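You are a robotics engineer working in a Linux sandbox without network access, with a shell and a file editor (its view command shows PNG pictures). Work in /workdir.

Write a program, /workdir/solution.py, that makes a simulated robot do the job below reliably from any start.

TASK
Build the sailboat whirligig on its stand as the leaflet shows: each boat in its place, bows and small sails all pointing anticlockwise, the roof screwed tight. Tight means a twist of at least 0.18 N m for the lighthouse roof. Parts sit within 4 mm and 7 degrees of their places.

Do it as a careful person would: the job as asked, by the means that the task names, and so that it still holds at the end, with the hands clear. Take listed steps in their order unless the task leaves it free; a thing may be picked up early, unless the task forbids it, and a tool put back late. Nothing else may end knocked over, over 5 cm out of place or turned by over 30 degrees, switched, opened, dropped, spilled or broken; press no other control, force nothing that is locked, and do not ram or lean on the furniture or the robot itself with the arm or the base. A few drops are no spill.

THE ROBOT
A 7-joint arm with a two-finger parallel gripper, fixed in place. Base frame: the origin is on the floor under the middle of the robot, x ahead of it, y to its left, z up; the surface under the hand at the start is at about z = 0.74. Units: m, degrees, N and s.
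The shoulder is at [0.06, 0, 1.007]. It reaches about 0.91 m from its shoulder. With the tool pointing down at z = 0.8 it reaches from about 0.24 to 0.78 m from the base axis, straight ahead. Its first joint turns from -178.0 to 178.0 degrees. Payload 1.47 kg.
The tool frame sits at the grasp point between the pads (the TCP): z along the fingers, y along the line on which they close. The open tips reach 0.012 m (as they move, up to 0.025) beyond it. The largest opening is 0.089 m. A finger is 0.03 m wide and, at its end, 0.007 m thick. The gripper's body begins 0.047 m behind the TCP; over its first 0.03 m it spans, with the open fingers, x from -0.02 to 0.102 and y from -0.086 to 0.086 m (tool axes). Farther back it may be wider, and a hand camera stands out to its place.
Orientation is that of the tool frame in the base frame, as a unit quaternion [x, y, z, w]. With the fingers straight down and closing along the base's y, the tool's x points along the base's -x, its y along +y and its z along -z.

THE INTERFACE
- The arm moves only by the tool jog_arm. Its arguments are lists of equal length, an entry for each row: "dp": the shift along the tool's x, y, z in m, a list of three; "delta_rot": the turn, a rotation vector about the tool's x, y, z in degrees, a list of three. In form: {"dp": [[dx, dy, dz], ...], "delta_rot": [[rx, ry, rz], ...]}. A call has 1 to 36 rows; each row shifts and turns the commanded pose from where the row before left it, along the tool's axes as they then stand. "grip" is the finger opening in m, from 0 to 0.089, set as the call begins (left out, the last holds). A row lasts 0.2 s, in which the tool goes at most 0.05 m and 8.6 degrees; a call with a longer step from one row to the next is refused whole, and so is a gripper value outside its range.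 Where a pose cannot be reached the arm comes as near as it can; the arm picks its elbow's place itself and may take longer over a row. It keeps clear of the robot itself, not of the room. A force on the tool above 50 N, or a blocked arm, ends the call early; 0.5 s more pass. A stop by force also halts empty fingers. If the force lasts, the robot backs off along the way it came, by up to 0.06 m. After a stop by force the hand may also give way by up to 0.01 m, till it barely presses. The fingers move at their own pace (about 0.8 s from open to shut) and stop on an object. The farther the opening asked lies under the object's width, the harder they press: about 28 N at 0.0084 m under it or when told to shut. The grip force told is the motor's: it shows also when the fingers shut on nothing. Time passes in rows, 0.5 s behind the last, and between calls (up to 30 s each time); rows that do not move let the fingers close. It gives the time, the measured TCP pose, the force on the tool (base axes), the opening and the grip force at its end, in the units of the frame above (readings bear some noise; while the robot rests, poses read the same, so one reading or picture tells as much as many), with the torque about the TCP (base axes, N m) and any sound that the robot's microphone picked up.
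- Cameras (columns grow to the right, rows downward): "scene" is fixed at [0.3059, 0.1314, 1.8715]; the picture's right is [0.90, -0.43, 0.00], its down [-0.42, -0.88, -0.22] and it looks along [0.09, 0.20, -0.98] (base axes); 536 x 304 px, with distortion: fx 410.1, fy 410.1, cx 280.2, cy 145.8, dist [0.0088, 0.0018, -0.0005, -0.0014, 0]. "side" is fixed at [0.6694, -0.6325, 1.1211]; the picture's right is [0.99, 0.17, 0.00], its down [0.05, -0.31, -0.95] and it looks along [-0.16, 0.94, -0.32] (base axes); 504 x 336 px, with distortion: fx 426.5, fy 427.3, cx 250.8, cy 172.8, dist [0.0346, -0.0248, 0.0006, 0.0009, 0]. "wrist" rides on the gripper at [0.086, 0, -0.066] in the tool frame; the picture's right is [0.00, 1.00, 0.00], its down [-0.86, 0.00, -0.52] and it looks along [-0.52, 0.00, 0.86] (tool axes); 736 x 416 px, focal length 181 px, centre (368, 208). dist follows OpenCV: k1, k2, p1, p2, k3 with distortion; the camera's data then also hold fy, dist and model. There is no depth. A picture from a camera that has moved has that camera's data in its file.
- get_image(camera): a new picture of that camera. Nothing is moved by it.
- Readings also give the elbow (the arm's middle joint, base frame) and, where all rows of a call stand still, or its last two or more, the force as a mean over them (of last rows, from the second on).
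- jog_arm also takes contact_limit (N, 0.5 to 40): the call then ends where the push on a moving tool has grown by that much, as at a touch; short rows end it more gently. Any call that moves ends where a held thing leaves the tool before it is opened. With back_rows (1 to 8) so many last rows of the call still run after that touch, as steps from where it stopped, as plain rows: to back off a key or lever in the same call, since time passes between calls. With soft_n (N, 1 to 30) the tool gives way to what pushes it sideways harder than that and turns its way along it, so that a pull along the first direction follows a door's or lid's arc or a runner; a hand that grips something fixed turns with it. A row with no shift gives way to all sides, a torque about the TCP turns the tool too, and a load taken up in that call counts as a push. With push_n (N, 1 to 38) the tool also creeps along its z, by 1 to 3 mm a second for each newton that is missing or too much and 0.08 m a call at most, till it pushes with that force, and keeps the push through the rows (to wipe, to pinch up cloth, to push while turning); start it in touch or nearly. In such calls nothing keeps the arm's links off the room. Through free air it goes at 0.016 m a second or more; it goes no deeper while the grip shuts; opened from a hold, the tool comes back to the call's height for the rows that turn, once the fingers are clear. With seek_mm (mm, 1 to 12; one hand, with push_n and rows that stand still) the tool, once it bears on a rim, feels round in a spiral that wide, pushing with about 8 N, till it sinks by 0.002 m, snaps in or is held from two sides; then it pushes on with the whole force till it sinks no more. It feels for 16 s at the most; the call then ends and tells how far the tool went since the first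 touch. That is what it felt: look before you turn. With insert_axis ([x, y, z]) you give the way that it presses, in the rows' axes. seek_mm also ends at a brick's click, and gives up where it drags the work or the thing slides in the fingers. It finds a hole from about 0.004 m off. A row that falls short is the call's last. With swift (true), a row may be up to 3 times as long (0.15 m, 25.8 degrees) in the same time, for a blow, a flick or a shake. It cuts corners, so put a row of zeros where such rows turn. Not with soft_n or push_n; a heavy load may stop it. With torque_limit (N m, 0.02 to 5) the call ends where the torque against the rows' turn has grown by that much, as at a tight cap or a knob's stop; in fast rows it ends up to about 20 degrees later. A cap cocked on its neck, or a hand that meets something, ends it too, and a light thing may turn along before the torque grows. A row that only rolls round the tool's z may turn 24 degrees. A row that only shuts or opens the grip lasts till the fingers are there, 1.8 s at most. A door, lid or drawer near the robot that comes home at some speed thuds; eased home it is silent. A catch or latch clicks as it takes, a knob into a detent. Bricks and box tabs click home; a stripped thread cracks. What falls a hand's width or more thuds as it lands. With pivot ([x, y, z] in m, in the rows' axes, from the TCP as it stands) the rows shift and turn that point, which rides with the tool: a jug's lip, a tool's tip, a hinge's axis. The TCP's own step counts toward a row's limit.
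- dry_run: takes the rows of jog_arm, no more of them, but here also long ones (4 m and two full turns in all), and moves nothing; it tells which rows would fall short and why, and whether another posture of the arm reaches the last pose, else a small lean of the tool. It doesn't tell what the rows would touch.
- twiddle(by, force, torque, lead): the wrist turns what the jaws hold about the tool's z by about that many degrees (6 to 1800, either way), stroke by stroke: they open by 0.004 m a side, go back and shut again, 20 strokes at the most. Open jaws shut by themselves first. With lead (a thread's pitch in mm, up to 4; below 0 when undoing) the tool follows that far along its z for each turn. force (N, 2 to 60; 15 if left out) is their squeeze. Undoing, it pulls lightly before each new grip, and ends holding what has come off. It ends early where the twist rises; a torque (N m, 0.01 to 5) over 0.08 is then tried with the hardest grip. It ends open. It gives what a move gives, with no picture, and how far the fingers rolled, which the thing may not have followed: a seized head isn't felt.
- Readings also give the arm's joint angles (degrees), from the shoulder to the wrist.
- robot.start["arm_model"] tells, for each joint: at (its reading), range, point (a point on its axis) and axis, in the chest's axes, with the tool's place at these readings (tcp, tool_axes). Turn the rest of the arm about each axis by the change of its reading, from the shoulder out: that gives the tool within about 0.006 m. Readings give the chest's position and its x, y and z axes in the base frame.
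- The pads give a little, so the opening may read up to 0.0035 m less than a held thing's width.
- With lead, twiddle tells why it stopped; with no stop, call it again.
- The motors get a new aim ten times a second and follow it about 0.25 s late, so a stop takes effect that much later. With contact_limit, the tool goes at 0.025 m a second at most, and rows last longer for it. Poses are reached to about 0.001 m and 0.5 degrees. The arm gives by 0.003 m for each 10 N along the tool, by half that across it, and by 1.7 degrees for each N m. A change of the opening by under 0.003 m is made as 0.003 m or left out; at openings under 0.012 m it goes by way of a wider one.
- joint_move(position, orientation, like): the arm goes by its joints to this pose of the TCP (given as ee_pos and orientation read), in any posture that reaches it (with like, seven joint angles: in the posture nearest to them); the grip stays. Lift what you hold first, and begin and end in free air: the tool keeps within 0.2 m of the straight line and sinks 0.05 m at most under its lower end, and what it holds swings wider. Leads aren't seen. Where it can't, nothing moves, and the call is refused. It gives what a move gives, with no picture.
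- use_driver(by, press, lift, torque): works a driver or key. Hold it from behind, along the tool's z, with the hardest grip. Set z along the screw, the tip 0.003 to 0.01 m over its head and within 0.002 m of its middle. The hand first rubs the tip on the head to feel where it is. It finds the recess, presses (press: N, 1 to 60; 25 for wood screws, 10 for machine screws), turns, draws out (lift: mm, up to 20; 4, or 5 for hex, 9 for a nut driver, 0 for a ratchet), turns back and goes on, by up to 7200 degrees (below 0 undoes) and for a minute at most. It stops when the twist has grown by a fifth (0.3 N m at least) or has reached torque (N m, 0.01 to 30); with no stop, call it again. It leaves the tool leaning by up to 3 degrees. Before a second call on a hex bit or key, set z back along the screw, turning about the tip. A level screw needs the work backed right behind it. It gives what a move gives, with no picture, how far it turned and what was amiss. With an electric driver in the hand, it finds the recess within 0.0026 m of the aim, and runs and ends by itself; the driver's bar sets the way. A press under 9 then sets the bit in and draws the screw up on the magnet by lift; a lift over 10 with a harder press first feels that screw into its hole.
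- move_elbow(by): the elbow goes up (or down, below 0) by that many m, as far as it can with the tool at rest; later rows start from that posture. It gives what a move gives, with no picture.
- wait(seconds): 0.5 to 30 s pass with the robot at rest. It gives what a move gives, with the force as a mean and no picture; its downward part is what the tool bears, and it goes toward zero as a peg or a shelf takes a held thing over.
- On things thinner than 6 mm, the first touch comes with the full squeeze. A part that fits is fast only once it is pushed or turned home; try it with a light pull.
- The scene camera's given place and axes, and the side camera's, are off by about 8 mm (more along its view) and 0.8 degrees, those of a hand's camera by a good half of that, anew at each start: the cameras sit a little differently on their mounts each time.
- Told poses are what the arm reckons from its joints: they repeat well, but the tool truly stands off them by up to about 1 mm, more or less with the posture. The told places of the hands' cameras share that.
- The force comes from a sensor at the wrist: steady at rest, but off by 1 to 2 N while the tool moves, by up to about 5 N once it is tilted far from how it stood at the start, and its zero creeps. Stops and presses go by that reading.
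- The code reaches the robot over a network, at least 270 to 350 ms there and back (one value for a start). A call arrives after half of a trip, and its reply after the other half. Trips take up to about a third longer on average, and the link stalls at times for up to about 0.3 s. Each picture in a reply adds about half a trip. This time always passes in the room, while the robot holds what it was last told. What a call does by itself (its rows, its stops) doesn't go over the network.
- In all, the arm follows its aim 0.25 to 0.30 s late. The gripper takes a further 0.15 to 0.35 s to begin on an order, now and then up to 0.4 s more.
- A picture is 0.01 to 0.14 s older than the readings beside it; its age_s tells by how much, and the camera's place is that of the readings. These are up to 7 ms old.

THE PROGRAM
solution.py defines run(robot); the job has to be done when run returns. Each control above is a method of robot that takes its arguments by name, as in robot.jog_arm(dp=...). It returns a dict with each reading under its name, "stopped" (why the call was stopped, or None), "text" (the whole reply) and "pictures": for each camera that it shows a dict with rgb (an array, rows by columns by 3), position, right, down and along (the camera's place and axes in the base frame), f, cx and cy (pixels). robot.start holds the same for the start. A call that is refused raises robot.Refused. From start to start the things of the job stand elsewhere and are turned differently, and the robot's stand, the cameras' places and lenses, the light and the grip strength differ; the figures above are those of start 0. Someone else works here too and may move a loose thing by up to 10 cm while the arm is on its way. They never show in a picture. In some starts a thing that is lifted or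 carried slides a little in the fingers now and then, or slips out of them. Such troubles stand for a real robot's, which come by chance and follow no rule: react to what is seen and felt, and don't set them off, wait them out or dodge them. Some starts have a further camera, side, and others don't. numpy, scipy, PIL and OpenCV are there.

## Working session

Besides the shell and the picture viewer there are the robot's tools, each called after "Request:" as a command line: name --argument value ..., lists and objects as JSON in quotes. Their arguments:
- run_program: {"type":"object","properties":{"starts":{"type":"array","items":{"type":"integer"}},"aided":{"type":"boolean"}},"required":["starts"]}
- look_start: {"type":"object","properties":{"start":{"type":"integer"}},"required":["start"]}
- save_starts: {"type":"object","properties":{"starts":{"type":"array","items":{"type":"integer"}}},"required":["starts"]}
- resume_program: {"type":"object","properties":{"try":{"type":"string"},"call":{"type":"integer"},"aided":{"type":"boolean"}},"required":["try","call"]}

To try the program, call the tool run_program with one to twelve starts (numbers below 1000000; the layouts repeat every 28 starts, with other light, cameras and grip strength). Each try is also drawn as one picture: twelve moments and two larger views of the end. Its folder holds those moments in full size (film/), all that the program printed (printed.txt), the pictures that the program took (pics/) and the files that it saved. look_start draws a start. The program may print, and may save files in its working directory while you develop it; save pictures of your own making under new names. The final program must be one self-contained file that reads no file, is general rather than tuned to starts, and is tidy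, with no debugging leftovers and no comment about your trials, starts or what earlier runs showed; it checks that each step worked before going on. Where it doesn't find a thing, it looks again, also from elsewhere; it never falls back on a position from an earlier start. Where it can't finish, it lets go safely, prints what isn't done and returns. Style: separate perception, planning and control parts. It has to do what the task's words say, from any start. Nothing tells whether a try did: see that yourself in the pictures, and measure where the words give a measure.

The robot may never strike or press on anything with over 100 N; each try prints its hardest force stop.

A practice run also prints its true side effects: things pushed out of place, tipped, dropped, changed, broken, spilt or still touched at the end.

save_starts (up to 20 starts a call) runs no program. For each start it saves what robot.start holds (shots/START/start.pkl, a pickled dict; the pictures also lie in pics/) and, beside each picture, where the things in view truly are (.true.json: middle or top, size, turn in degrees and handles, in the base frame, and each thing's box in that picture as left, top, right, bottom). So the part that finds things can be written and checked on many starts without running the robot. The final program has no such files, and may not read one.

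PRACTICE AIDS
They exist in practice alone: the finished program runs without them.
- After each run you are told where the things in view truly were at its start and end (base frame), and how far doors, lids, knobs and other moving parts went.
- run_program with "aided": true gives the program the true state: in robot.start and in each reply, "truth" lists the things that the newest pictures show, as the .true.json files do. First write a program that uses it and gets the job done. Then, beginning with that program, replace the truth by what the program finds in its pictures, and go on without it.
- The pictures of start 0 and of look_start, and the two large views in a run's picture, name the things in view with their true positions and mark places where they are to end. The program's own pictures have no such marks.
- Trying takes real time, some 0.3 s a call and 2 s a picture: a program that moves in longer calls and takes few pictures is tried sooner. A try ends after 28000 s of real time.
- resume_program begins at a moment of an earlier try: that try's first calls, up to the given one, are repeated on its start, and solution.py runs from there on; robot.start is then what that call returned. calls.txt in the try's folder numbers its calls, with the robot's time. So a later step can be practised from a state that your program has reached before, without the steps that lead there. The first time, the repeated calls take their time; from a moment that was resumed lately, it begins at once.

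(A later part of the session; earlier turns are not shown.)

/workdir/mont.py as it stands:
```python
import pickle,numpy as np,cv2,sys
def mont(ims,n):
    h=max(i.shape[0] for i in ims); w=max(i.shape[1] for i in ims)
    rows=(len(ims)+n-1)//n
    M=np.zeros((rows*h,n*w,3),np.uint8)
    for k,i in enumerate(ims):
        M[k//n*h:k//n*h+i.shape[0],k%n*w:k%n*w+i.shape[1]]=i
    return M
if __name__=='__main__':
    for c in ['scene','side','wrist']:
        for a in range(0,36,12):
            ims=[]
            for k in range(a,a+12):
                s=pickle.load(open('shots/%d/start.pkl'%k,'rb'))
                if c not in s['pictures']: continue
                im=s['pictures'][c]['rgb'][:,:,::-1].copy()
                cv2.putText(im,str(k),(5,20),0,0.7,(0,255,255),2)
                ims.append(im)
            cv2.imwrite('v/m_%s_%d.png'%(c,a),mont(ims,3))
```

```bash
cd /workdir && cat src/40_kin.py src/45_plan.py; cat build.py; ls exp; cat dv.py
```

```text
# ======================================================================================
# Planning
# ======================================================================================

class Kinematics:
    """The arm's joints, from the model that the robot gives at the start."""

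    LOW = np.array([-170, -40, -60, 26, -110, -90, -162])
    HIGH = np.array([170, 110, 60, 172, 110, 170, 162])
    EASE = np.array([1, 1, 0.15, 1, 1, 1, 1])

    def __init__(self, start):
        model = start["arm_model"]
        chest = make_pose(np.array(start["chest axes"]).T, start["chest position"])
        self.zero = np.array(model["at"])
        self.points = apply(chest, model["point"])
        self.axes = unit(np.array(model["axis"]) @ chest[:3, :3].T)
        tool_axes = Rotation.from_matrix(np.array(model["tool_axes"]).T).as_matrix()
        self.tool = chest @ make_pose(tool_axes, model["tcp"])

    def forward(self, angles):
        """The tool's pose, and a point and the direction of each joint's axis."""
        turns = Rotation.from_rotvec(self.axes * np.radians(angles - self.zero)[:, None]).as_matrix()
        moved, points, axes = np.eye(4), [], []
        for point, axis, rotation in zip(self.points, self.axes, turns):
            points.append(apply(moved, point))
            axes.append(moved[:3, :3] @ axis)
            moved = moved @ make_pose(rotation, point - rotation @ point)
        return moved @ self.tool, np.array(points), np.array(axes)

    def solve(self, pose):
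        """Joint angles with the elbow up that reach the pose well within the limits, or None."""
        direction = bearing(pose[:3, 3])
        angles = np.array([direction, 20, 0, 100, 0, 50, wrap(direction - untilted_heading(pose))])
        last = np.inf
        for count in range(40):
            tool, points, axes = self.forward(angles)
            miss = np.r_[pose[:3, 3] - tool[:3, 3],
                         0.25 * Rotation.from_matrix(pose[:3, :3] @ tool[:3, :3].T).as_rotvec()]
            size = np.linalg.norm(miss)
            if size < 0.5 * MM:
                return angles
            if count > 6 and size > 0.93 * last:
                break
            last = size
            rates = np.vstack([np.cross(axes, tool[:3, 3] - points).T, 0.25 * axes.T]) * self.EASE
            step = self.EASE * np.degrees(rates.T @ np.linalg.solve(rates @ rates.T + 1e-4 * np.eye(6), miss))
            angles = np.clip(angles + step * min(1, 25 / np.abs(step).max()), self.LOW, self.HIGH)
        return None


def lean_of(tool):
    """The rotation vector (radians, base axes) that takes a plumb tool to this one's slant."""
    axis = np.cross(-UP, tool[:3, 2])
    return unit(axis) * np.arctan2(np.linalg.norm(axis), -tool[2, 2])


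def untilted_heading(tool):
    return heading(twist(np.r_[-lean_of(tool), 0, 0, 0]) @ tool)


def wrist_turn(tool):
    return wrap(untilted_heading(tool) - bearing(tool[:3, 3]))


def arc(start, end):
    """Poses from start to end that swing round the shoulder and never wind the wrist up."""
    def numbers(tool):
        direction = bearing(tool[:3, 3])
        return np.r_[direction, radius(tool[:3, 3]), tool[2, 3], wrist_turn(tool), lean_of(turn("z", -direction) @ tool)]

    first, change = numbers(start), numbers(end) - numbers(start)
    length = np.linalg.norm([np.radians(change[0]) * 0.6, change[1], change[2]])
    count = int(max(length / 0.04, (abs(change[3]) + np.degrees(np.linalg.norm(change[4:]))) / 12)) + 1
    return [polar(*row[:3]) @ twist(np.r_[row[4:], 0, 0, 0]) @ turn("z", row[3]) @ FINGERS_DOWN
            for row in first + np.linspace(0, 1, count + 1)[1:, None] * change]


def box_distance(boxes, pose, points, far=0.04):
    """The distance from boxes (given in the frame pose) to the nearest of the points, far at most."""
    local = apply(inverse(pose), points)
    local = local[((local > boxes[:, 0].min(0) - far) & (local < boxes[:, 1].max(0) + far)).all(1)]
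    outside = np.maximum(np.maximum(boxes[:, None, 0] - local, local - boxes[:, None, 1]), 0)
    return np.sqrt(np.einsum("ijk,ijk->ij", outside, outside).min(initial=far ** 2))


def lowest_point(boxes, pose):
    return pose[2, 3] + (boxes * pose[2, :3]).min(1).sum(1).min()


def hand_on(frame, width, tilt):
    """The tool's pose for a grip, leaning by tilt; the tips' low corner then takes the grip's place."""
    half_finger, angle = 15 * MM, np.radians(tilt)
    ahead = 0.85 * half_finger * np.cos(angle) * np.clip(tilt / 30, -1, 1)
    return (frame @ shift(ahead, 0, half_finger * abs(np.sin(angle))) @ turn("y", -tilt)
            @ FINGERS_DOWN @ shift(z=-fingertip(width)))


@dataclass
class Grasp:
    """How a part is taken up: the tool's pose, the opening on the way in and the part's width."""
    cost: float
    tool: np.ndarray
    opening: float
    width: float


class Planner:
    """Chooses grasps, places and routes that the arm can reach and that touch nothing."""

    HOVER = 0.06
    TILTS = (0, 10, -10, 20, -20, 28, -28, 35, -35, 42, 48)

    def __init__(self, kinematics, scene):
        self.kinematics, self.scene = kinematics, scene

    def obstacles(self, bodies):
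        return np.vstack([self.scene.clutter] + [apply(b.pose, b.shape.skin) for b in bodies if not b.held])

    def clearance(self, tool, opening, points, held=None):
        """The room round the hand, the forearm and what is held; -1 if the pose can't be had."""
        boxes = hand_boxes(opening)
        room = box_distance(boxes, tool, points)
        if held:
            room = min(room, box_distance(held.shape.boxes, tool @ held.pose, points))
        if room < MM or lowest_point(boxes, tool) < TABLE_Z + 0.5 * MM:
            return -1.0
        angles = self.kinematics.solve(tool)
        if angles is None:
            return -1.0
        joints = self.kinematics.forward(angles)[1]
        links = np.vstack([np.linspace(joints[3], joints[4], 12), np.linspace(joints[4], joints[6], 4)])
        high = points[points[:, 2] > links[:, 2].min() - 0.1]
        return min(room, np.linalg.norm(high[:, None] - links, axis=2).min(initial=1.0) - 0.055)

    def access(self, tool, opening, points, rises):
        """What it costs to bring the hand straight down to a pose; infinite if it can't be done."""
        room = np.inf
        for rise in rises:
            room = min(room, self.clearance(shift(z=rise) @ tool, opening, points))
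            if room < 1.5 * MM:
                return np.inf
        return max(0.0, 8 - room / MM) / 2 + abs(wrist_turn(tool)) / 150

    def cheapest(self, tools, cost_of):
        """The tool pose of least cost, trying those first that turn the wrist least."""
        best = np.inf, None
        for tool in sorted(tools, key=lambda tool: abs(wrist_turn(tool))):
            if abs(wrist_turn(tool)) / 150 >= best[0]:
                break
            best = min(best, (cost_of(tool), tool), key=lambda item: item[0])
        return best

    def holds(self, body, slant):
        """The ways to hold a part, cheapest first: cost, the tool in the part's frame, and width."""
        found = []
        for grip, tilt in product(body.kind.grips, self.TILTS):
            for yaw in (0, 180) if body.kind.symmetry == 360 else (0,):
                tool = hand_on(grip.frame @ turn("z", yaw), grip.width, tilt)
                if abs(tilt) <= slant and box_distance(hand_boxes(grip.width + 8 * MM), tool, body.shape.skin) > 2 * MM:
                    found.append((grip.cost + abs(tilt) / 10 + 0.3 * (tilt < 0), tool, grip.width))
        return sorted(found, key=lambda item: item[0])

    def grasp(self, body, hold, width, points):
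        """The best way in to a part with a given hold, with the jaws as wide as there is room for."""
        best = Grasp(np.inf, None, 0, width)
        for spare, penalty in ((18 * MM, 0), (10 * MM, 0.7), (5 * MM, 2)):
            opening = min(width + spare, 0.088)
            if penalty < best.cost:
                cost, tool = self.cheapest([twin @ hold for twin in twins(body.kind, body.pose)],
                                           lambda tool: self.access(tool, opening, points, (0, self.HOVER, 0.03)))
                best = min(best, Grasp(cost + penalty, tool, opening, width), key=lambda grasp: grasp.cost)
        return best

    def placing(self, poses, hold, width, points, rises):
        """The best of the tool poses that bring a held part down to one of the poses."""
        return self.cheapest([pose @ hold for pose in poses],
                             lambda tool: self.access(tool, width + 10 * MM, points, rises))

    def transfer(self, body, poses, rises, slant, bodies=None):
        """The best grasp with which a part can be taken and brought to one of the poses, or None."""
        points = self.obstacles([other for other in bodies or self.scene.bodies if other is not body])
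        best = Grasp(np.inf, None, 0, 0)
        for cost, hold, width in self.holds(body, slant):
            if cost >= best.cost:
                break
            cost += self.placing(poses, hold, width, points, rises)[0]
            if cost < best.cost:
                grasp = self.grasp(body, hold, width, points)
                grasp.cost += cost
                best = min(best, grasp, key=lambda grasp: grasp.cost)
        return best if best.tool is not None else None

    def free_spots(self, body, near):
        """Poses on bare table, within easy reach and clear of the whirligig; the nearest first."""
        points, stand = self.obstacles(self.scene.without(body)), self.scene.the(STAND)
        spots = [polar(direction, distance, TABLE_Z)
                 for direction, distance in product(range(-70, 110, 5), np.arange(0.36, 0.65, 0.04))]
        for spot in sorted(spots, key=lambda spot: np.linalg.norm(spot[:2, 3] - near[:2])):
            poses = [pose for pose in (spot @ turn("z", yaw) for yaw in range(0, 360, 15))
                     if gap(spot, stand.pose) > 0.2 + body.shape.extent / 2
                     and min(map(self.scene.inland, apply(pose, body.shape.boxes.reshape(-1, 3)))) > 0.04
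                     and box_distance(body.shape.boxes, pose, points) > 0.025]
            if len(poses) >= 4:
                yield poses

    def parking(self, body):
        """A grasp and a spot with which a part can be brought within easy reach, or None."""
        for poses in islice(self.free_spots(body, body.middle), 12):
            grasp = self.transfer(body, poses, (0, self.HOVER), 90)
            if grasp:
                return grasp, poses
        return None

    def release_height(self, tool, opening, points):
        """How far above a pose the hand has to stop, so as not to touch the rod."""
        boxes = hand_boxes(opening)
        return next((rise for rise in np.arange(0, 0.14, MM)
                     if box_distance(boxes, shift(z=rise) @ tool, points) > 3 * MM), 0.14)

    def within_reach(self, tool):
        """The pose itself, or the nearest one at that height and bearing that the arm reaches."""
        inward = unit(np.r_[SHOULDER[:2] - tool[:2, 3], 0]) * np.sign(radius(tool[:3, 3]) - 0.45)
        for step in np.arange(0, 0.3, 0.01):
            if self.kinematics.solve(shift(*step * inward) @ tool) is not None:
                return shift(*step * inward) @ tool
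        return tool

    def climb(self, tool, height):
        """Poses that lead up to a height, as straight as the arm's reach allows."""
        count = int(np.ceil(max(height - tool[2, 3], 0) / 0.03))
        return [self.within_reach(shift(z=rise) @ tool) for rise in np.linspace(0, height - tool[2, 3], count + 1)[1:]]

    def route(self, start, end, opening):
        """Poses that lead from start to end: up, round and down, no higher than is needed."""
        points, held = self.obstacles(self.scene.bodies), self.scene.held

        def room(poses):
            return min((self.clearance(tool, opening, points, held) for tool in poses), default=1.0)

        best, wanted = (-np.inf, None), min(0.025, room([start, end]) - MM)
        for height in np.arange(max(start[2, 3], end[2, 3]), 1.2, 0.025):
            up, down = [start] + self.climb(start, height), self.climb(end, height)[::-1] + [end]
            over = [self.within_reach(tool) for tool in arc(up[-1], down[0])[:-1]]
            spare = min(room(over[1:-1]) - 0.025, room(up + over[:1] + over[-1:] + down) - wanted)
            best = max(best, (spare, up[1:] + over + down), key=lambda item: item[0])
            if spare >= 0:
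                break
        return best[1]
import sys,glob
parts=sorted(glob.glob('/workdir/src/*.py'))
extra=sys.argv[1:]
open('/workdir/solution.py','w').write(''.join(open(f).read() for f in parts+extra))
common.py
e1.py
e2.py
e3.py
e4.py
e5.py
e6.py
e7.py
e8.py
lib1x.py
import glob,pickle,cv2,numpy as np
for f in sorted(glob.glob('/workdir/src/*.py')): exec(compile(open(f).read(),f,'exec'))
from mont import mont
def load(run): return pickle.load(open(glob.glob('/workdir/runs/%s*/log.pkl'%run)[0],'rb'))
def mkviews(L,cam): 
    V=[]
    for p in L:
        v=View(p,cam,p['reading']['gripper_width']);v.rgb=p['rgb'];v.tag=p['tag'];V.append(v)
    return V
def overlay(v,bodies,others=(),z=4,size=None,pad=12):
    E=[v.edges_of(b,list(bodies)+list(others)) for b in bodies];px=np.vstack([e[1] for e in E])
    if len(px)==0: return np.zeros((50,50,3),np.uint8)
    lo=np.maximum(px.min(0)-pad,0).astype(int);hi=np.minimum(px.max(0)+pad,v.size).astype(int)
    if size: z=size/max(hi-lo)
    im=cv2.resize(np.ascontiguousarray(v.rgb[lo[1]:hi[1],lo[0]:hi[0],::-1]),None,fx=z,fy=z,interpolation=cv2.INTER_CUBIC)
    for p in px: cv2.circle(im,tuple(np.round(((p-lo+0.5)*z-0.5)*4).astype(int)),4,(255,0,255),-1,cv2.LINE_AA,2)
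    return im
def label(im,t): 
    im=np.ascontiguousarray(im);cv2.putText(im,t,(3,14),0,0.5,(0,0,0),3);cv2.putText(im,t,(3,14),0,0.5,(0,255,255),1);return im
np.set_printoptions(suppress=True,precision=4,linewidth=200)
def rectify(v,T,x0,x1,y0,y1,res=0.15,grid=10):
    X,Y=np.meshgrid(np.arange(x0,x1,res),np.arange(y1,y0,-res));P=apply(T,np.stack([X,Y,0*X],-1)*MM)
    px=v.project(P).astype(np.float32);im=cv2.remap(np.ascontiguousarray(v.rgb[:,:,::-1]),px[...,0],px[...,1],cv2.INTER_CUBIC)
    for x in range(int(np.ceil(x0/grid))*grid,int(x1),grid):
        for y in range(int(np.ceil(y0/grid))*grid,int(y1),grid): cv2.drawMarker(im,(int(round((x-x0)/res)),int(round((y1-y)/res))),(0,0,255) if x and y else (255,0,0),0,7,1)
    return im
```

```bash
cd /workdir && cat exp/lib1x.py; cat exp/e8.py; cat det.py; cat tr.py; cat pr.sh; ls; ls runs
```

```text
import numpy as np, cv2, pickle
from scipy.spatial.transform import Rotation as Rot
CAMP=np.array([0.0865,0,-0.067])
SH=np.array([0.06,0,1.007])

def rz(a): return Rot.from_euler('z',a,degrees=True).as_matrix()
def tool(yaw,tilt=0):
    """yaw: direction of tool +x (camera side). tilt>0: fingers lean toward the camera side (camera goes up)"""
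    return rz(yaw)@Rot.from_euler('y',-tilt,degrees=True).as_matrix()@np.diag([1.,-1,-1])
def az(p): return np.degrees(np.arctan2(p[1]-SH[1],p[0]-SH[0]))
class Kin:
    def __init__(s,start):
        m=start['arm_model'];C=np.array(start['chest axes']).T;c=np.array(start['chest position'])
        s.at=np.array(m['at']);s.rng=np.array(m['range']);s.pt=np.array(m['point'])@C.T+c;s.ax=np.array(m['axis'])@C.T
        s.ax/=np.linalg.norm(s.ax,axis=1)[:,None]
        s.tcp=C@np.array(m['tcp'])+c;s.R=Rot.from_matrix(C@np.array(m['tool_axes']).T).as_matrix()
    def fk(s,q):
        Rs=Rot.from_rotvec(s.ax*np.radians(q-s.at)[:,None]).as_matrix()
        R=np.eye(3);t=np.zeros(3);P=[];A=[]
        for i in range(7):
            P.append(R@s.pt[i]+t);A.append(R@s.ax[i])
            t=t+R@(s.pt[i]-Rs[i]@s.pt[i]);R=R@Rs[i]
        return R@s.tcp+t,R@s.R,np.array(P),np.array(A)
    def ik(s,p,R):
        a=az(p);yaw=np.degrees(np.arctan2(R[1,0],R[0,0]))
        q=np.array([a,20,0,90,0,70,wrap(a-yaw)]);fr=[0,1,3,4,5,6]
        for it in range(60):
            t,Q,P,A=s.fk(q);e=np.r_[p-t,0.3*Rot.from_matrix(R@Q.T).as_rotvec()]
            if np.linalg.norm(e)<2e-4: break
            J=np.r_[np.cross(A,t-P).T,0.3*A.T][:,fr]
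            d=np.degrees(np.linalg.solve(J.T@J+1e-4*np.eye(6),J.T@e))
            q[fr]+=d*min(1,15/np.abs(d).max()); q[3]=max(q[3],22)
        q[6]=wrap(q[6])
        return q,np.linalg.norm(e)
class A:
    def __init__(s,robot):
        s.r=robot; s.last=robot.start; s.sync(); s.kin=Kin(robot.start); s.log=[]; s.v=True
    def meas(s): return np.array(s.last['ee_pos']),Rot.from_quat(s.last['orientation']).as_matrix()
    def sync(s): s.p,s.R=s.meas()
    def rep(s,tag):
        p,R=s.meas();L=s.last
        if s.v: print(tag,np.round(s.p,4),'err',np.round((p-s.p)*1000,1),np.round(Rot.from_matrix(R@s.R.T).as_rotvec(degrees=True),2),L['stopped'],'t',L['time_s'],'F',L['force'],L['ft_torque'],'w',L['gripper_width'],L['grasp_force'],np.round(L['joint angles']).astype(int).tolist(),'|'.join(l for l in L['text'].split('\n') if l.split(':')[0] not in ('time_s','ee_pos','orientation','force','ft_torque','gripper_width','grasp_force','joint angles','elbow','chest position','chest axes')))
    def follow(s,poses,grip=None,extra=0,tag='go',**kw):
        dps=[];drs=[];p,R=s.p,s.R
        for p2,R2 in poses:
            dps.append((R.T@(p2-p)).tolist());drs.append(Rot.from_matrix(R.T@R2).as_rotvec(degrees=True).tolist());p,R=p2,R2
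        dps+=[[0,0,0]]*extra;drs+=[[0,0,0]]*extra
        if grip is not None: kw['grip']=grip
        for k in range(0,len(dps),36):
            s.last=s.r.jog_arm(dp=dps[k:k+36],delta_rot=drs[k:k+36],**kw)
            if s.last['stopped']: break
        s.p=p;s.R=R;s.rep(tag)
        if s.last['stopped'] or np.linalg.norm(s.meas()[0]-p)>0.006 or 'push_n' in kw or 'soft_n' in kw: s.sync()
        return s.last
    def line(s,p0,R0,p,R,step=0.04,rstep=8):
        rv=Rot.from_matrix(R0.T@R).as_rotvec(degrees=True)
        n=int(max(1,np.ceil(np.linalg.norm(p-p0)/step),np.ceil(np.linalg.norm(rv)/rstep)))
        return [(p0+(p-p0)*k/n,R0@Rot.from_rotvec(rv*k/n,degrees=True).as_matrix()) for k in range(1,n+1)]
    def go(s,p,R=None,step=0.04,rstep=8,**kw):
        return s.follow(s.line(s.p,s.R,np.array(p,float),s.R if R is None else R,step,rstep),**kw)
    def arc(s,p0,R0,p1,R1):
        def dec(p,R):
            a=az(p);Q=rz(-a)@R;z=Q[:,2]
            ax=np.cross([0,0,-1],z);n=np.linalg.norm(ax);lean=ax/n*np.arctan2(n,-z[2]) if n>1e-9 else np.zeros(3)
            F=Rot.from_rotvec(-lean).as_matrix()@Q
            return np.r_[a,np.hypot(*(p-SH)[:2]),p[2],np.degrees(np.arctan2(F[1,0],F[0,0])),lean]
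        u,v=dec(p0,R0),dec(p1,R1)
        def enc(w): return SH*[1,1,0]+rz(w[0])@[w[1],0,w[2]],rz(w[0])@Rot.from_rotvec(w[4:]).as_matrix()@tool(w[3])
        d=v-u
        n=int(np.ceil(max(1,np.hypot(np.hypot(np.radians(d[0])*max(u[1],v[1]),d[1]),d[2])/0.04,(abs(d[0]+d[3])+np.degrees(np.linalg.norm(d[4:])))/8)))
        return [enc(u+d*k/n) for k in range(1,n+1)]
    def travel(s,p,R,h=1.0,**kw):
        p=np.array(p,float)
        a=np.r_[s.p[:2],max(h,s.p[2])];b=np.r_[p[:2],max(h,p[2])]
        P=s.line(s.p,s.R,a,s.R)+s.arc(a,s.R,b,R)+s.line(b,R,p,R)
        return s.follow(P,tag='travel',**kw)
    def jm(s,p,R):
        q,e=s.kin.ik(np.array(p),R)
        s.last=s.r.joint_move(position=list(map(float,p)),orientation=Rot.from_matrix(R).as_quat().tolist(),like=q.tolist())
        s.p=np.array(p,float);s.R=R;s.rep('jm %s'%np.round(q))
    def pic(s,c='wrist',tag=''):
        r=s.r.get_image(camera=c); p=dict(r['pictures'][c]);p['tag']=tag;p['cam']=c;p['reading']={k:v for k,v in s.last.items() if k not in('pictures','truth')};p['truth']=r.get('truth');s.log.append(p);pickle.dump(s.log,open('log.pkl','wb'));return p
def run(robot):
    x=X.__new__(X);x.a=A(robot);x.cam=HandCamera();a=x.a
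    a.go(np.r_[a.p[:2],1.13])
    def P(b,r,z,t,y=0): return polar(b,r,z)@turn('z',y)@turn('y',-t)@FINGERS_DOWN
    for args in ((-50,.34,1.13,25),(-40,.45,1.13,0),(-50,.34,1.13,25),(-50,.34,1.13,0),(-50,.45,1.13,25),(-50,.40,1.13,25),(-50,.34,1.13,10),(-50,.62,1.09,25),(0,.62,1.09,25),(85,.62,1.09,25),(-50,.5,1.09,0),(-50,.5,1.09,0,150),(-50,.5,1.09,0,-150),(-50,.5,1.09,0,0),(-50,.3,1.05,0),(-50,.25,1.05,0),(-50,.7,1.05,35),(-50,.5,1.05,20,90)):
        T=P(*args);q,e=a.kin.ik(T[:3,3],T[:3,:3])
        try: a.v=False;a.jm(T[:3,3],T[:3,:3]);print(args,'ok',np.round(q),np.round(a.last['joint angles']),a.last['time_s'])
        except robot.Refused as ex: print(args,'REFUSED',np.round(q),ex)
from dv import *
import tr,time,sys
def runs(): return sorted(glob.glob('/workdir/runs/01[56]_*'))
NAMES={'whirligig stand':STAND,'brass bearing disc':BRASS_DISC,'teal cross arm':TEAL_ARM,'white cross arm':WHITE_ARM,'white tower piece':WHITE_TOWER,'black tower piece':BLACK_TOWER,'gallery disc':GALLERY,'lantern bead':LANTERN}
for h in HULLS: NAMES[h.colour+' boat hull']=h
def truthbodies(k):
    B={}
    for n,t in tr.truth(k).items():
        c=t['centre'];nm=t['name']
        if nm=='wooden sail': B['sail%d'%sum('sail' in str(q) for q in B if isinstance(q,str))]=Body(SAIL,upright(c[0],c[1],0.746,t['yaw'])@shift(0.012))
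        elif nm in NAMES: B[NAMES[nm]]=Body(NAMES[nm],upright(c[0],c[1],0.74,t['yaw'])@shift(-0.0115 if 'hull' in nm else 0))
    return B
if __name__=='__main__':
  for d in runs():
    k=int(d.split('start')[1]);L=pickle.load(open(d+'/log.pkl','rb'));cam=HandCamera();V=mkviews(L,cam);B=truthbodies(k)
    t0=time.time();cam.grey=table_grey(V);print('\n#',k,end=' ');F=[]
    for kind in [STAND,TEAL_ARM]+HULLS+[RACK,WHITE_ARM,LEAFLET,BRASS_DISC,GALLERY,WHITE_TOWER,ROOF,LANTERN,BLACK_TOWER]:
        f=search(kind,V,F,(0.45,0.05),0.8)
        if not f: print(kind.name,'NONE');continue
        b=f[0][3];F.append(b)
        nxt=[q for q in f if gap(q[3].pose,b.pose)>0.06][:1];ff=lambda q:'%.0f/%.0f/%.0f'%tuple(100*np.array(q[:3]))
        e=('BAD' if gap(b.pose,B[kind].pose)>0.015 or (kind.symmetry and abs(wrap((heading(b.pose)-heading(B[kind].pose))*360/kind.symmetry))>8) else '') if kind in B else str(b.pose[:2,3].round(2))+' %.0f'%heading(b.pose)
        if kind not in B and kind not in (ROOF,RACK) or e=='BAD' or sum(f[0][:3])<2.5 or (nxt and sum(f[0][:3])-sum(nxt[0][:3])<0.6): print(kind.name[:7],ff(f[0]),'('+ff(nxt[0])+')' if nxt else '',e,end='; ')
    rack=[b for b in F if b.kind is RACK][0];S=[]
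    for sl in RACK_SLOTS:
        r=[]
        for fl in (0,180):
            b=Body(SAIL,rack.pose@sl@turn('z',fl));N=nearest_views(V,b,4);fit([b],N,F,play=(0,0,2,2,2,0),reaches=(2,1.5));r.append((support(b,N,F),colour_match(b,N,F),b))
        r.sort(key=lambda q:-q[0]-q[1]);b=r[0][2];t=min([B[q] for q in B if isinstance(q,str)],key=lambda t:gap(t.pose,b.pose))
        print('sail %.2f/%.2f (%.2f/%.2f) %.0f'%(*r[0][:2],*r[1][:2],wrap(heading(b.pose)-heading(t.pose))),end=' ')
    print(' T',round(time.time()-t0))
import json,glob,pickle,numpy as np
def truth(k):
    T={}
    for f in glob.glob('shots/%d/pics/*.true.json'%k):
        for t in json.load(open(f))['things']:
            key=t['name'] if t['name']!='wooden sail' else ('sail',round(t['centre'][0],2),round(t['centre'][1],2))
            T[key]=t
    return T
if __name__=='__main__':
    names=set()
    for k in range(40):
        T=truth(k); s=pickle.load(open('shots/%d/start.pkl'%k,'rb'))
        st=T.get('whirligig stand')
        ch=s['chest position']
        rs={n:np.hypot(t['centre'][0]-0.06,t['centre'][1]) for n,t in T.items()}
        print(k,len(T),list(s['pictures']),'ee',s['ee_pos'],np.round(s['orientation'],2),'chest',ch,'stand',st and st['centre'],st and round(rs['whirligig stand'],2),'r',round(min(rs.values()),2),round(max(rs.values()),2),max(rs,key=rs.get), 'z',st and st['foot_top_z'])
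        names|={n for n in T if isinstance(n,str)}
    print(names)
    for k in range(40):
        T=truth(k)
        for n,t in T.items():
            if 'roof' in n: print(t); break
        else: continue
        break
#!/bin/bash
sed -e 's/mean force[^|]*|\?//; s/joints allow[^|]*|\?//; s/stopped in row \([0-9]*\): the force on the tool changed by as much as was asked; the commanded pose now lies on the row.s line, as far along as the tool got/STOP\1/g' runs/$1*/printed.txt | cut -c1-${2:-330}
build.py
c9.npy
c9b.npy
cal0.py
cols.py
det.py
dv.py
exp
fuse.py
lay.py
leaf.py
lf.py
lib0.py
lib1.py
m1.py
m2.py
m3.py
mont.py
p.out
pics
pr.sh
roofs.py
runs
shots
show.py
solution.py
src
start0
t1.py
t2.py
t3.py
tr.py
v
003_start9
004_start0
005_start9
006_start15
007_start15
008_start15
009_start15
010_start15
011_start15
012_start15
014_start3
015_start22
016_start0
016_start11
016_start14
016_start2
016_start20
016_start9
```

```bash
cd /workdir && cat exp/e6.py; echo ------; cat exp/e7.py; echo -----; cat exp/e5.py
```

```text
def run(robot):
    x=X(robot);a=x.a;x.cam.error=np.r_[np.radians([-0.093,-0.1477,-0.0497]),np.array([3.5714,-3.9883,2.3004])*MM]
    a.go([0.4,0.2,1.05]);a.jm([0.45,0.25,1.02],tool(-20))
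    x.B={'sail%d'%i:Body(sail_shape(),upright(c[0],c[1],0.746,-110)@shift(0.012)) for i,c in enumerate([(0.532,0.366),(0.598,0.342)])}
    S=list(x.B.values());b=S[0]
    def Gf(): return b.pose@shift(-0.0095,0,0.113)@turn('z',90)@turn('y',-20)@FINGERS_DOWN@shift(0,0,-fingertip(0.026))
    x.travel(shift(0,0,0.04)@Gf(),grip=0.045,h=1.0,extra=1);v=x.view('edge pre')
    for q in S: q.play=(2,2,5,8,8,1)
    fit(S,[v],reaches=(6,4,3,2,1.5));print([(q.pose[:3,3],support(q,[v],S)) for q in S])
    x.go(Gf(),contact_limit=4,step=0.01);x.go(x.T(),grip=0.0,extra=6);G=x.T();v=x.view('edge closed');b.pose=inverse(v.tool)@b.pose;b.held=True
    x.go(shift(0,0,0.06)@G,extra=2,step=0.02);v=x.view('edge held');p0=b.pose.copy();b.pivot=shift(0,0,0.12);b.play=(3,3,3,2,2,2);fit([b],[v]);print('d',(b.pose-p0)[:3,3]*1000,rotation_between(p0,b.pose),support(b,[v]))
    x.go(shift(0,0,0.12)@G@turn('z',30));x.go(shift(0,0,0.06)@G,extra=2);v=x.view('edge held');p0=b.pose.copy();fit([b],[v]);print('d',(b.pose-p0)[:3,3]*1000,rotation_between(p0,b.pose),support(b,[v]))
    x.go(G,contact_limit=4,step=0.01);x.release(b,0.045)
    print('RACK');x.travel(upright(0.41,0.412,0.82,-20)@FINGERS_DOWN,grip=0.08,h=1.0);x.view('rack');x.go(upright(0.41,0.412,0.765,-20)@FINGERS_DOWN,contact_limit=4,step=0.01);x.go(x.T(),grip=0.03,extra=5)
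    x.go(x.T()@shift(-0.015),contact_limit=10,step=0.005,extra=2);x.view('rack');x.go(x.T(),grip=0.08,extra=5);x.go(shift(0,0,0.25)@x.T())
    a.jm([0.45,-0.3,1.05],tool(-40))
    st=Body(stand_shape(),upright(0.5333,-0.07,0.74));x.B={'whirligig':st,'roof':Body(roof_shape(),upright(0.704,-0.551,0.74))}
    b=x.pick('roof',az(x.B['roof'].pose[:3,3]),0.04,0.06,0.0112,h=0.9,tilt=40,off=0.008,back=True)
    G=x.Glast;T=polar(az(G[:3,3]),-0.2,0)@inverse(polar(az(G[:3,3]),0,0))@G
    x.go(shift(0,0,0.06)@T);x.go(shift(0,0,-0.003)@T,contact_limit=4,step=0.01);x.release(b,0.06)
    b.pose=upright(*b.pose[:2,3],0.74)
    b=x.pick('roof',az(x.B['roof'].pose[:3,3]),0.04,0.06,0.002);A0=az(st.pose[:3,3])
    T=upright(0.5333,-0.07,0.932,A0)@inverse(upright(0,0,0,-heading(b.pose))@upright(*b.pose[:3,3])@FINGERS_DOWN) if 0 else upright(0.5333,-0.07,0.932,A0)@FINGERS_DOWN@shift(*-b.pose[:3,3])
    x.travel(shift(0,0,0.05)@T,h=1.02);a.jm(a.p,a.R);x.exact(T)
    x.go(shift(0,0,-0.02)@x.T(),contact_limit=4,step=0.005,extra=2);x.view('roof on');P=a.p.copy();R=T[:3,:3]
    for k in range(7):
        a.last=robot.twiddle(by=360,force=25,torque=0.3,lead=1.25);a.sync();a.rep('tw');st_=a.last['stopped']
        a.go(np.r_[P[:2],a.p[2]],R,extra=1)
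        if st_: break
    x.view('roof tight');x.go(shift(0,0,0.07)@x.T())
    print('TURN');ang=-138
    def pusher(an): return upright(0.5333,-0.07,0.795,an)@shift(0.115,-0.032)@turn('z',-90)@FINGERS_DOWN@shift(0,0,-0.025)
    x.travel(shift(0,0,0.05)@pusher(ang),grip=0.0,h=1.02);x.go(pusher(ang),contact_limit=3,step=0.01)
    for k in range(4):
        x.go(pusher(ang+3*(k+1)),contact_limit=6,extra=2)
    x.view('turned');x.go(shift(0,0,0.2)@x.T())
------
def run(robot):
    x=X.__new__(X);x.a=A(robot);x.cam=HandCamera();a=x.a;a.v=False
    a.go(np.r_[a.p[:2],1.12])
    def P(b,r,z=1.08): return polar(b,r,z)@turn('y',-25)@FINGERS_DOWN
    T=P(-50,0.42,1.12);a.jm(T[:3,3],T[:3,:3])
    for r,bs in ((0.42,(-50,-15,20,55,90)),(0.68,(85,59,33,7,-19,-45))):
        for b in bs:
            x.travel(P(b,r),h=1.08,extra=1);x.view('survey')
-----
def run(robot):
    x=X(robot);a=x.a;x.cam.error=np.r_[np.radians([-0.093,-0.1477,-0.0497]),np.array([3.5714,-3.9883,2.3004])*MM]
    x.B={'sail%d'%i:Body(sail_shape(),upright(c[0],c[1],0.746,-110)@shift(0.012)) for i,c in enumerate([(0.4,0.414),(0.466,0.39),(0.532,0.366),(0.598,0.342)])}
    S=list(x.B.values());V=[]
    for p,y in (((0.36,0.43,0.93),-20),((0.66,0.32,0.93),160),((0.5,0.38,0.95),70),((0.5,0.38,0.95),-80),((0.62,0.33,0.9),150),((0.36,0.42,0.9),-10)):
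        x.travel(upright(*p,y)@FINGERS_DOWN,h=0.98,extra=1);V.append(x.view('sails'))
    for b in S: b.play=(2,2,5,8,8,1)
    fit(S,V,reaches=(6,4,3,2,1.5))
    for b in S: print(b.pose[:3,3],rotation_between(upright(0,0,0,-110),b.pose),support(b,V,S))
    b=x.pick('sail1',heading(S[1].pose)+180,0.005,0.025,0.07);x.go(shift(0,0,0.1)@x.T())
    h=Body(hull_shape(),upright(0.441,0.012,0.801,-138)@shift(-0.0115),play=(2,2,5,5,5,1))
    slot=lambda z: h.pose@shift(0.026,0,0.024+z)
    x.travel(slot(0.03)@inverse(b.pose)@shift(-0.03,0.03),h=1.05,extra=1);v=x.view('pre sail');fit([h],[v],[b],reaches=(6,4,3,2,1.5));print(h.pose,support(h,[v],[b]))
    x.exact(slot(0.003)@inverse(b.pose));x.view('over slot');x.down(0.03,3);a.go(a.p,extra=3);print('foot',(x.M()@b.pose)[:3,3]);x.view('sail down');x.release(b,0.02)
    for y in (-48,132,42): x.travel(upright(0.43,0.0,0.98,y)@shift(0.02)@FINGERS_DOWN,h=1.0,extra=1);x.view('sail in')
    b=x.pick('sail0',heading(S[0].pose)+180,0.005,0.025,0.09);x.go(shift(0,0,0.1)@x.T())
    T=upright(0.45,0.2,0.745,0)@turn('x',40)@inverse(b.pose)
    T=upright(0.45,0.2,0.745,-90)@turn('x',40)@inverse(b.pose)
    x.travel(T,h=1.0,extra=1);x.release(b,0.05)
    for p,y in (((0.40,0.2,0.83),0),((0.40,0.2,0.83),90),((0.40,0.2,0.83),-90),((0.40,0.2,0.88),0)):
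        x.travel(upright(*p,y)@shift(-0.03)@FINGERS_DOWN,h=0.9,extra=1,grip=0.088);x.view('flat')
```

View /workdir/start0/pics/000_side.png

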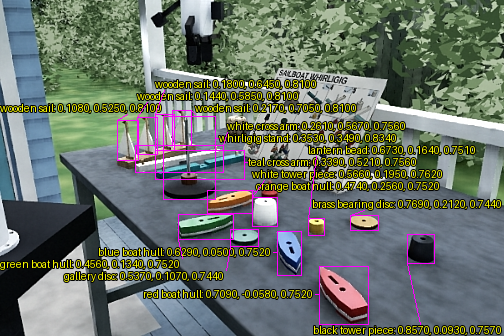

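```bash
cd /workdir && cat exp/common.py; echo -----; cat exp/e4.py; echo ----; cat exp/e3.py; cat t3.py
```

```text
import pickle
np.set_printoptions(suppress=True,precision=4,linewidth=200)
SH_={'brass bearing disc':drilled_cone(28,28,8),'white tower piece':drilled_cone(26,22,45),'black tower piece':drilled_cone(22,17,35),'gallery disc':drilled_cone(27,27,9),'lantern bead':drilled_cone(15,15,22),'whirligig stand':stand_shape(),'teal cross arm':arm_shape(True),'white cross arm':arm_shape(False)}
for c in ('red','blue','green','orange'): SH_[c+' boat hull']=hull_shape()
SEAT=dict(brass=.78,tealarm=.788,whitearm=.788,white=.806,black=.851,gallery=.886,lantern=.895)
class X:
    def __init__(s,robot):
        s.a=A(robot);s.cam=HandCamera();s.B={};s.r=robot
        for t in robot.start['truth']:
            if 'sail' in t['name']: c=t['centre'];s.B['sail%d'%sum('sail' in k for k in s.B)]=Body(sail_shape(),upright(c[0],c[1],0.746,t['yaw'])@shift(0.012))
            if t['name'] in SH_:
                c=t['centre'];s.B[t['name'].split()[0]+('arm' if 'arm' in t['name'] else '')]=Body(SH_[t['name']],upright(c[0],c[1],t['foot_top_z'][0],t['yaw'])@shift(-0.0115 if 'hull' in t['name'] else 0))
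    def view(s,tag=''):
        p=s.a.pic(tag=tag);v=View(p,s.cam,s.a.last['gripper_width']);p['err']=s.cam.error.copy();return v
    def go(s,T,**kw): return s.a.go(T[:3,3],T[:3,:3],**kw)
    def travel(s,T,**kw): return s.a.travel(T[:3,3],T[:3,:3],**kw)
    def T(s): return make_pose(s.a.R,s.a.p)
    def M(s): p,R=s.a.meas();return make_pose(R,p)
    def exact(s,T):
        s.a.sync();s.go(T,extra=1,step=0.02)
        s.a.sync();s.go(T,extra=1)
    def calib(s):
        a=s.a;a.go(a.p+[0,0,0.1]);st=s.B['whirligig'].pose[:3,3]
        a.jm(np.r_[st[:2],1.1],tool(az(st)));V=[]
        for y in (-135,-45,45,135):
            s.travel(upright(st[0],st[1],0.97,az(st)+y)@shift(0.03)@FINGERS_DOWN,h=0.97,extra=1);V.append(s.view('cal'))
        near=[b for k,b in s.B.items() if 'sail' not in k and gap(b.pose,s.B['whirligig'].pose)<0.35]
        fit(near,V,calibrate=True,reaches=(6,4,3,2,1.5,1.5));print('cal',np.degrees(s.cam.error[:3]),s.cam.error[3:]*1000,[round(support(b,V),2) for b in near])
    def pick(s,name,yaw,w,open_,tipz,off=0,tilt=0,h=1.02,back=False):
        b=s.B[name]
        G=upright(*b.pose[:2,3],b.pose[2,3]+tipz,yaw)@shift(off)@turn('y',-tilt)@FINGERS_DOWN@shift(0,0,-fingertip(w))
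        if h<1: s.travel(polar(az(G[:3,3]),0.6,1.0)@FINGERS_DOWN,h=1.0);s.go(shift(0,0,0.03)@G@shift(0,0,-0.04),grip=open_,extra=1)
        else: s.travel(shift(0,0,0.06)@G,grip=open_,extra=1,h=1.02)
        v=s.view(name);p0=b.pose.copy();fit([b],[v],reaches=(10,6,4,2,1.5));print(name,'refit',(b.pose-p0)[:3,3]*1000,support(b,[v]))
        G=b.pose@inverse(p0)@G
        s.a.sync();s.go(G,contact_limit=4,step=0.01);s.go(s.T(),grip=max(w-0.012,0),extra=2);G=s.M();s.Glast=G
        G=s.view('closed').tool;b.pose=inverse(G)@b.pose;b.pose[1,3]=0;b.held=True
        s.go(shift(0,0,0.04)@s.T()@shift(0,0,-0.03*back),extra=2);v=s.view(name+' held');s.heldfit(b,v)
        if h<1 and not back: s.go(polar(az(G[:3,3]),0.6,1.0)@FINGERS_DOWN)
        return b
    def heldfit(s,b,v):
        p0=b.pose.copy();b.pivot=inverse(b.pose)@shift(0,0,0.018);b.play=(0,0,0,3,1,0);fit([b],[v],reaches=(3,2,1.5))
        s.a.log[-1]['held']=b.pose.copy()
        print('held',b.pose[:3,3]*1000,'d',(b.pose-p0)[:3,3]*1000,rotation_between(p0,b.pose),round(support(b,[v]),2))
    def over(s,b,yaw,z,side=0.0):
        st=s.B['whirligig']
        def target(): 
            T=upright(*st.pose[:2,3],z,0)@inverse(b.pose);return upright(*st.pose[:2,3],z,yaw-heading(T))@inverse(b.pose)
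        s.travel(shift(0,0,0.02)@target()@shift(-0.04,side),h=1.0,extra=1);v=s.view('pre');s.heldfit(b,v);p0=st.pose.copy();fit([st],[v],[q for q in s.B.values() if q is not st and (q.held or gap(q.pose,st.pose)<0.01)]);print('stand',st.pose[:3,3],(st.pose-p0)[:3,3]*1000,support(st,[v],[b]))
        s.exact(target())
    def down(s,d,lim=3,step=0.005):
        r=s.go(shift(0,0,-d)@s.T(),contact_limit=lim,step=step);return bool(r['stopped'])
    def release(s,b,w):
        b.pose=s.M()@b.pose;b.held=False;b.pose[2,3]=SEAT.get([k for k in s.B if s.B[k] is b][0],b.pose[2,3]);b.play=ON_TABLE;b.pivot=np.eye(4)
        s.go(s.T(),grip=w,extra=3);s.go(shift(0,0,1.02-s.a.p[2])@s.T())
-----
def thread(x,goal,**kw):
    a=x.a
    d=a.p[2]-goal;R=a.R
    r=x.go(shift(0,0,-d)@x.T(),contact_limit=5,step=0.01,extra=2)
    if r['stopped'] and a.p[2]-goal>0.004:
        x.go(x.T(),push_n=4,seek_mm=3,soft_n=10,extra=1);a.sync();a.go(a.p,R,extra=2)
def arm(x,name,A0,yaw):
    t=x.B[name];y=heading(t.pose);y=y if abs(wrap(y-A0))<90 else y+180
    b=x.pick(name,y,0.028,0.045,0.002);x.over(b,yaw,0.932,0.04);thread(x,0.884);x.view('deep');x.release(b,0.04);b.pose=upright(*b.pose[:2,3],0.788,heading(b.pose))
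def cross(x,tag):
    v=x.view(tag);B=[x.B['tealarm'],x.B['whitearm']];P=[b.pose.copy() for b in B]
    for b in B: b.play=(0,2,5,1,1,1)
    fit(B,[v],[q for q in x.B.values() if q not in B and (q.held or gap(q.pose,B[0].pose)<0.2)],reaches=(6,4,2,1.5))
    for b,p in zip(B,P): print(tag,b.pose[:3,3],round(heading(b.pose),2),rotation_between(p,b.pose),round(support(b,[v],list(x.B.values())),2))
    return v
def run(robot):
    x=X(robot);a=x.a;x.calib();st=x.B['whirligig'].pose[:3,3];A0=az(st)
    b=x.pick('brass',az(x.B['brass'].pose[:3,3]),0.056,0.075,0.002)
    x.over(b,A0,0.932);thread(x,0.884);x.view('deep');x.release(b,0.07)
    arm(x,'tealarm',A0,A0-45);arm(x,'whitearm',A0,heading(x.B['tealarm'].pose)+90 if abs(wrap(heading(x.B['tealarm'].pose)-A0))<90 else heading(x.B['tealarm'].pose)-90)
    x.travel(upright(st[0],st[1],0.97,A0)@FINGERS_DOWN,h=0.97,extra=1);cross(x,'cross')
    b=x.pick('white',az(x.B['white'].pose[:3,3]),0.046,0.07,0.03);x.over(b,A0,0.932);thread(x,0.884);x.release(b,0.06)
    b=x.pick('black',az(x.B['black'].pose[:3,3]),0.038,0.06,0.018,h=0.9);x.over(b,A0,0.932);thread(x,a.p[2]-0.081);x.release(b,0.06)
    b=x.pick('gallery',az(x.B['gallery'].pose[:3,3]),0.054,0.075,0.002);x.over(b,A0,0.932);thread(x,a.p[2]-0.046);x.release(b,0.07)
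    b=x.pick('lantern',az(x.B['lantern'].pose[:3,3]),0.03,0.05,0.005);x.over(b,A0,0.932);thread(x,a.p[2]-0.037);x.release(b,0.05)
    x.travel(upright(st[0],st[1],0.97,A0)@FINGERS_DOWN,h=0.97,extra=1);cross(x,'cross');a.pic('side')
    for k,n in enumerate(['red','blue','orange','green']):
        def seat():
            arm_=x.B['whitearm' if k%2 else 'tealarm'];want=heading(x.B['tealarm'].pose)+90*k
            e=0 if abs(wrap(heading(arm_.pose)-want))<90 else 180
            return arm_.pose@turn('z',e)@shift(0.122,0,0.018)@turn('z',90)
        h=x.B[n];best=None
        for f in (0,180):
            c=max(abs(wrap(heading(h.pose)+f-az(h.pose[:3,3]))),abs(wrap(heading(seat())+f-az(seat()[:3,3]))))
            if best is None or c<best[0]: best=(c,f)
        b=x.pick(n,heading(h.pose)+best[1],0.036,0.055,0.006)
        x.travel(shift(0,0,0.035)@seat()@inverse(b.pose)@shift(-0.05),h=1.02,extra=1);v=cross(x,'pre hull');x.heldfit(b,v)
        x.exact(shift(0,0,0.019)@seat()@inverse(b.pose));x.down(0.021,4);a.go(a.p,extra=3);x.view('hull down');x.release(b,0.046);cross(x,'after hull');a.pic('side')
----
def run(robot):
    a=A(robot)
    a.go([0.5325,-0.0696,0.9432],tool(-15),extra=2);a.go(a.p,grip=0.028,extra=4)
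    for k in range(25):
        a.go(a.p,rz(-1.5)@a.R,extra=3)
        if abs(a.last['ft_torque'][2])>1.2: break
    a.go(a.p,grip=0.06,extra=4)
from det import *
ims=[]
for d in runs():
    k=int(d.split('start')[1]);L=pickle.load(open(d+'/log.pkl','rb'));cam=HandCamera();V=mkviews(L,cam);cam.grey=table_grey(V)
    S=Scene();S.take_stock(V);S.map_table(V);print(k,[q.name for q in S.missing()],len(S.clutter))
    m=Map(V,[],*S.WORKSPACE,0.004);im=np.ascontiguousarray(m.blend(0.0,lambda v:v.image)[...,:3].clip(0,255).astype(np.uint8)[...,::-1])
    px=lambda p:((p[...,:2]-m.places[0,0])/m.cell).round().astype(np.int32)
    cv2.polylines(im,[px(S.table)],True,(0,255,255))
    for p in px(S.clutter): cv2.circle(im,tuple(p),1,(0,0,255))
    ims.append(im)
    pickle.dump(([(b.kind.name,b.pose) for b in S.bodies],S.table,S.clutter),open('v/scene%d.pkl'%k,'wb'))
cv2.imwrite('v/a.png',mont(ims,4))
```

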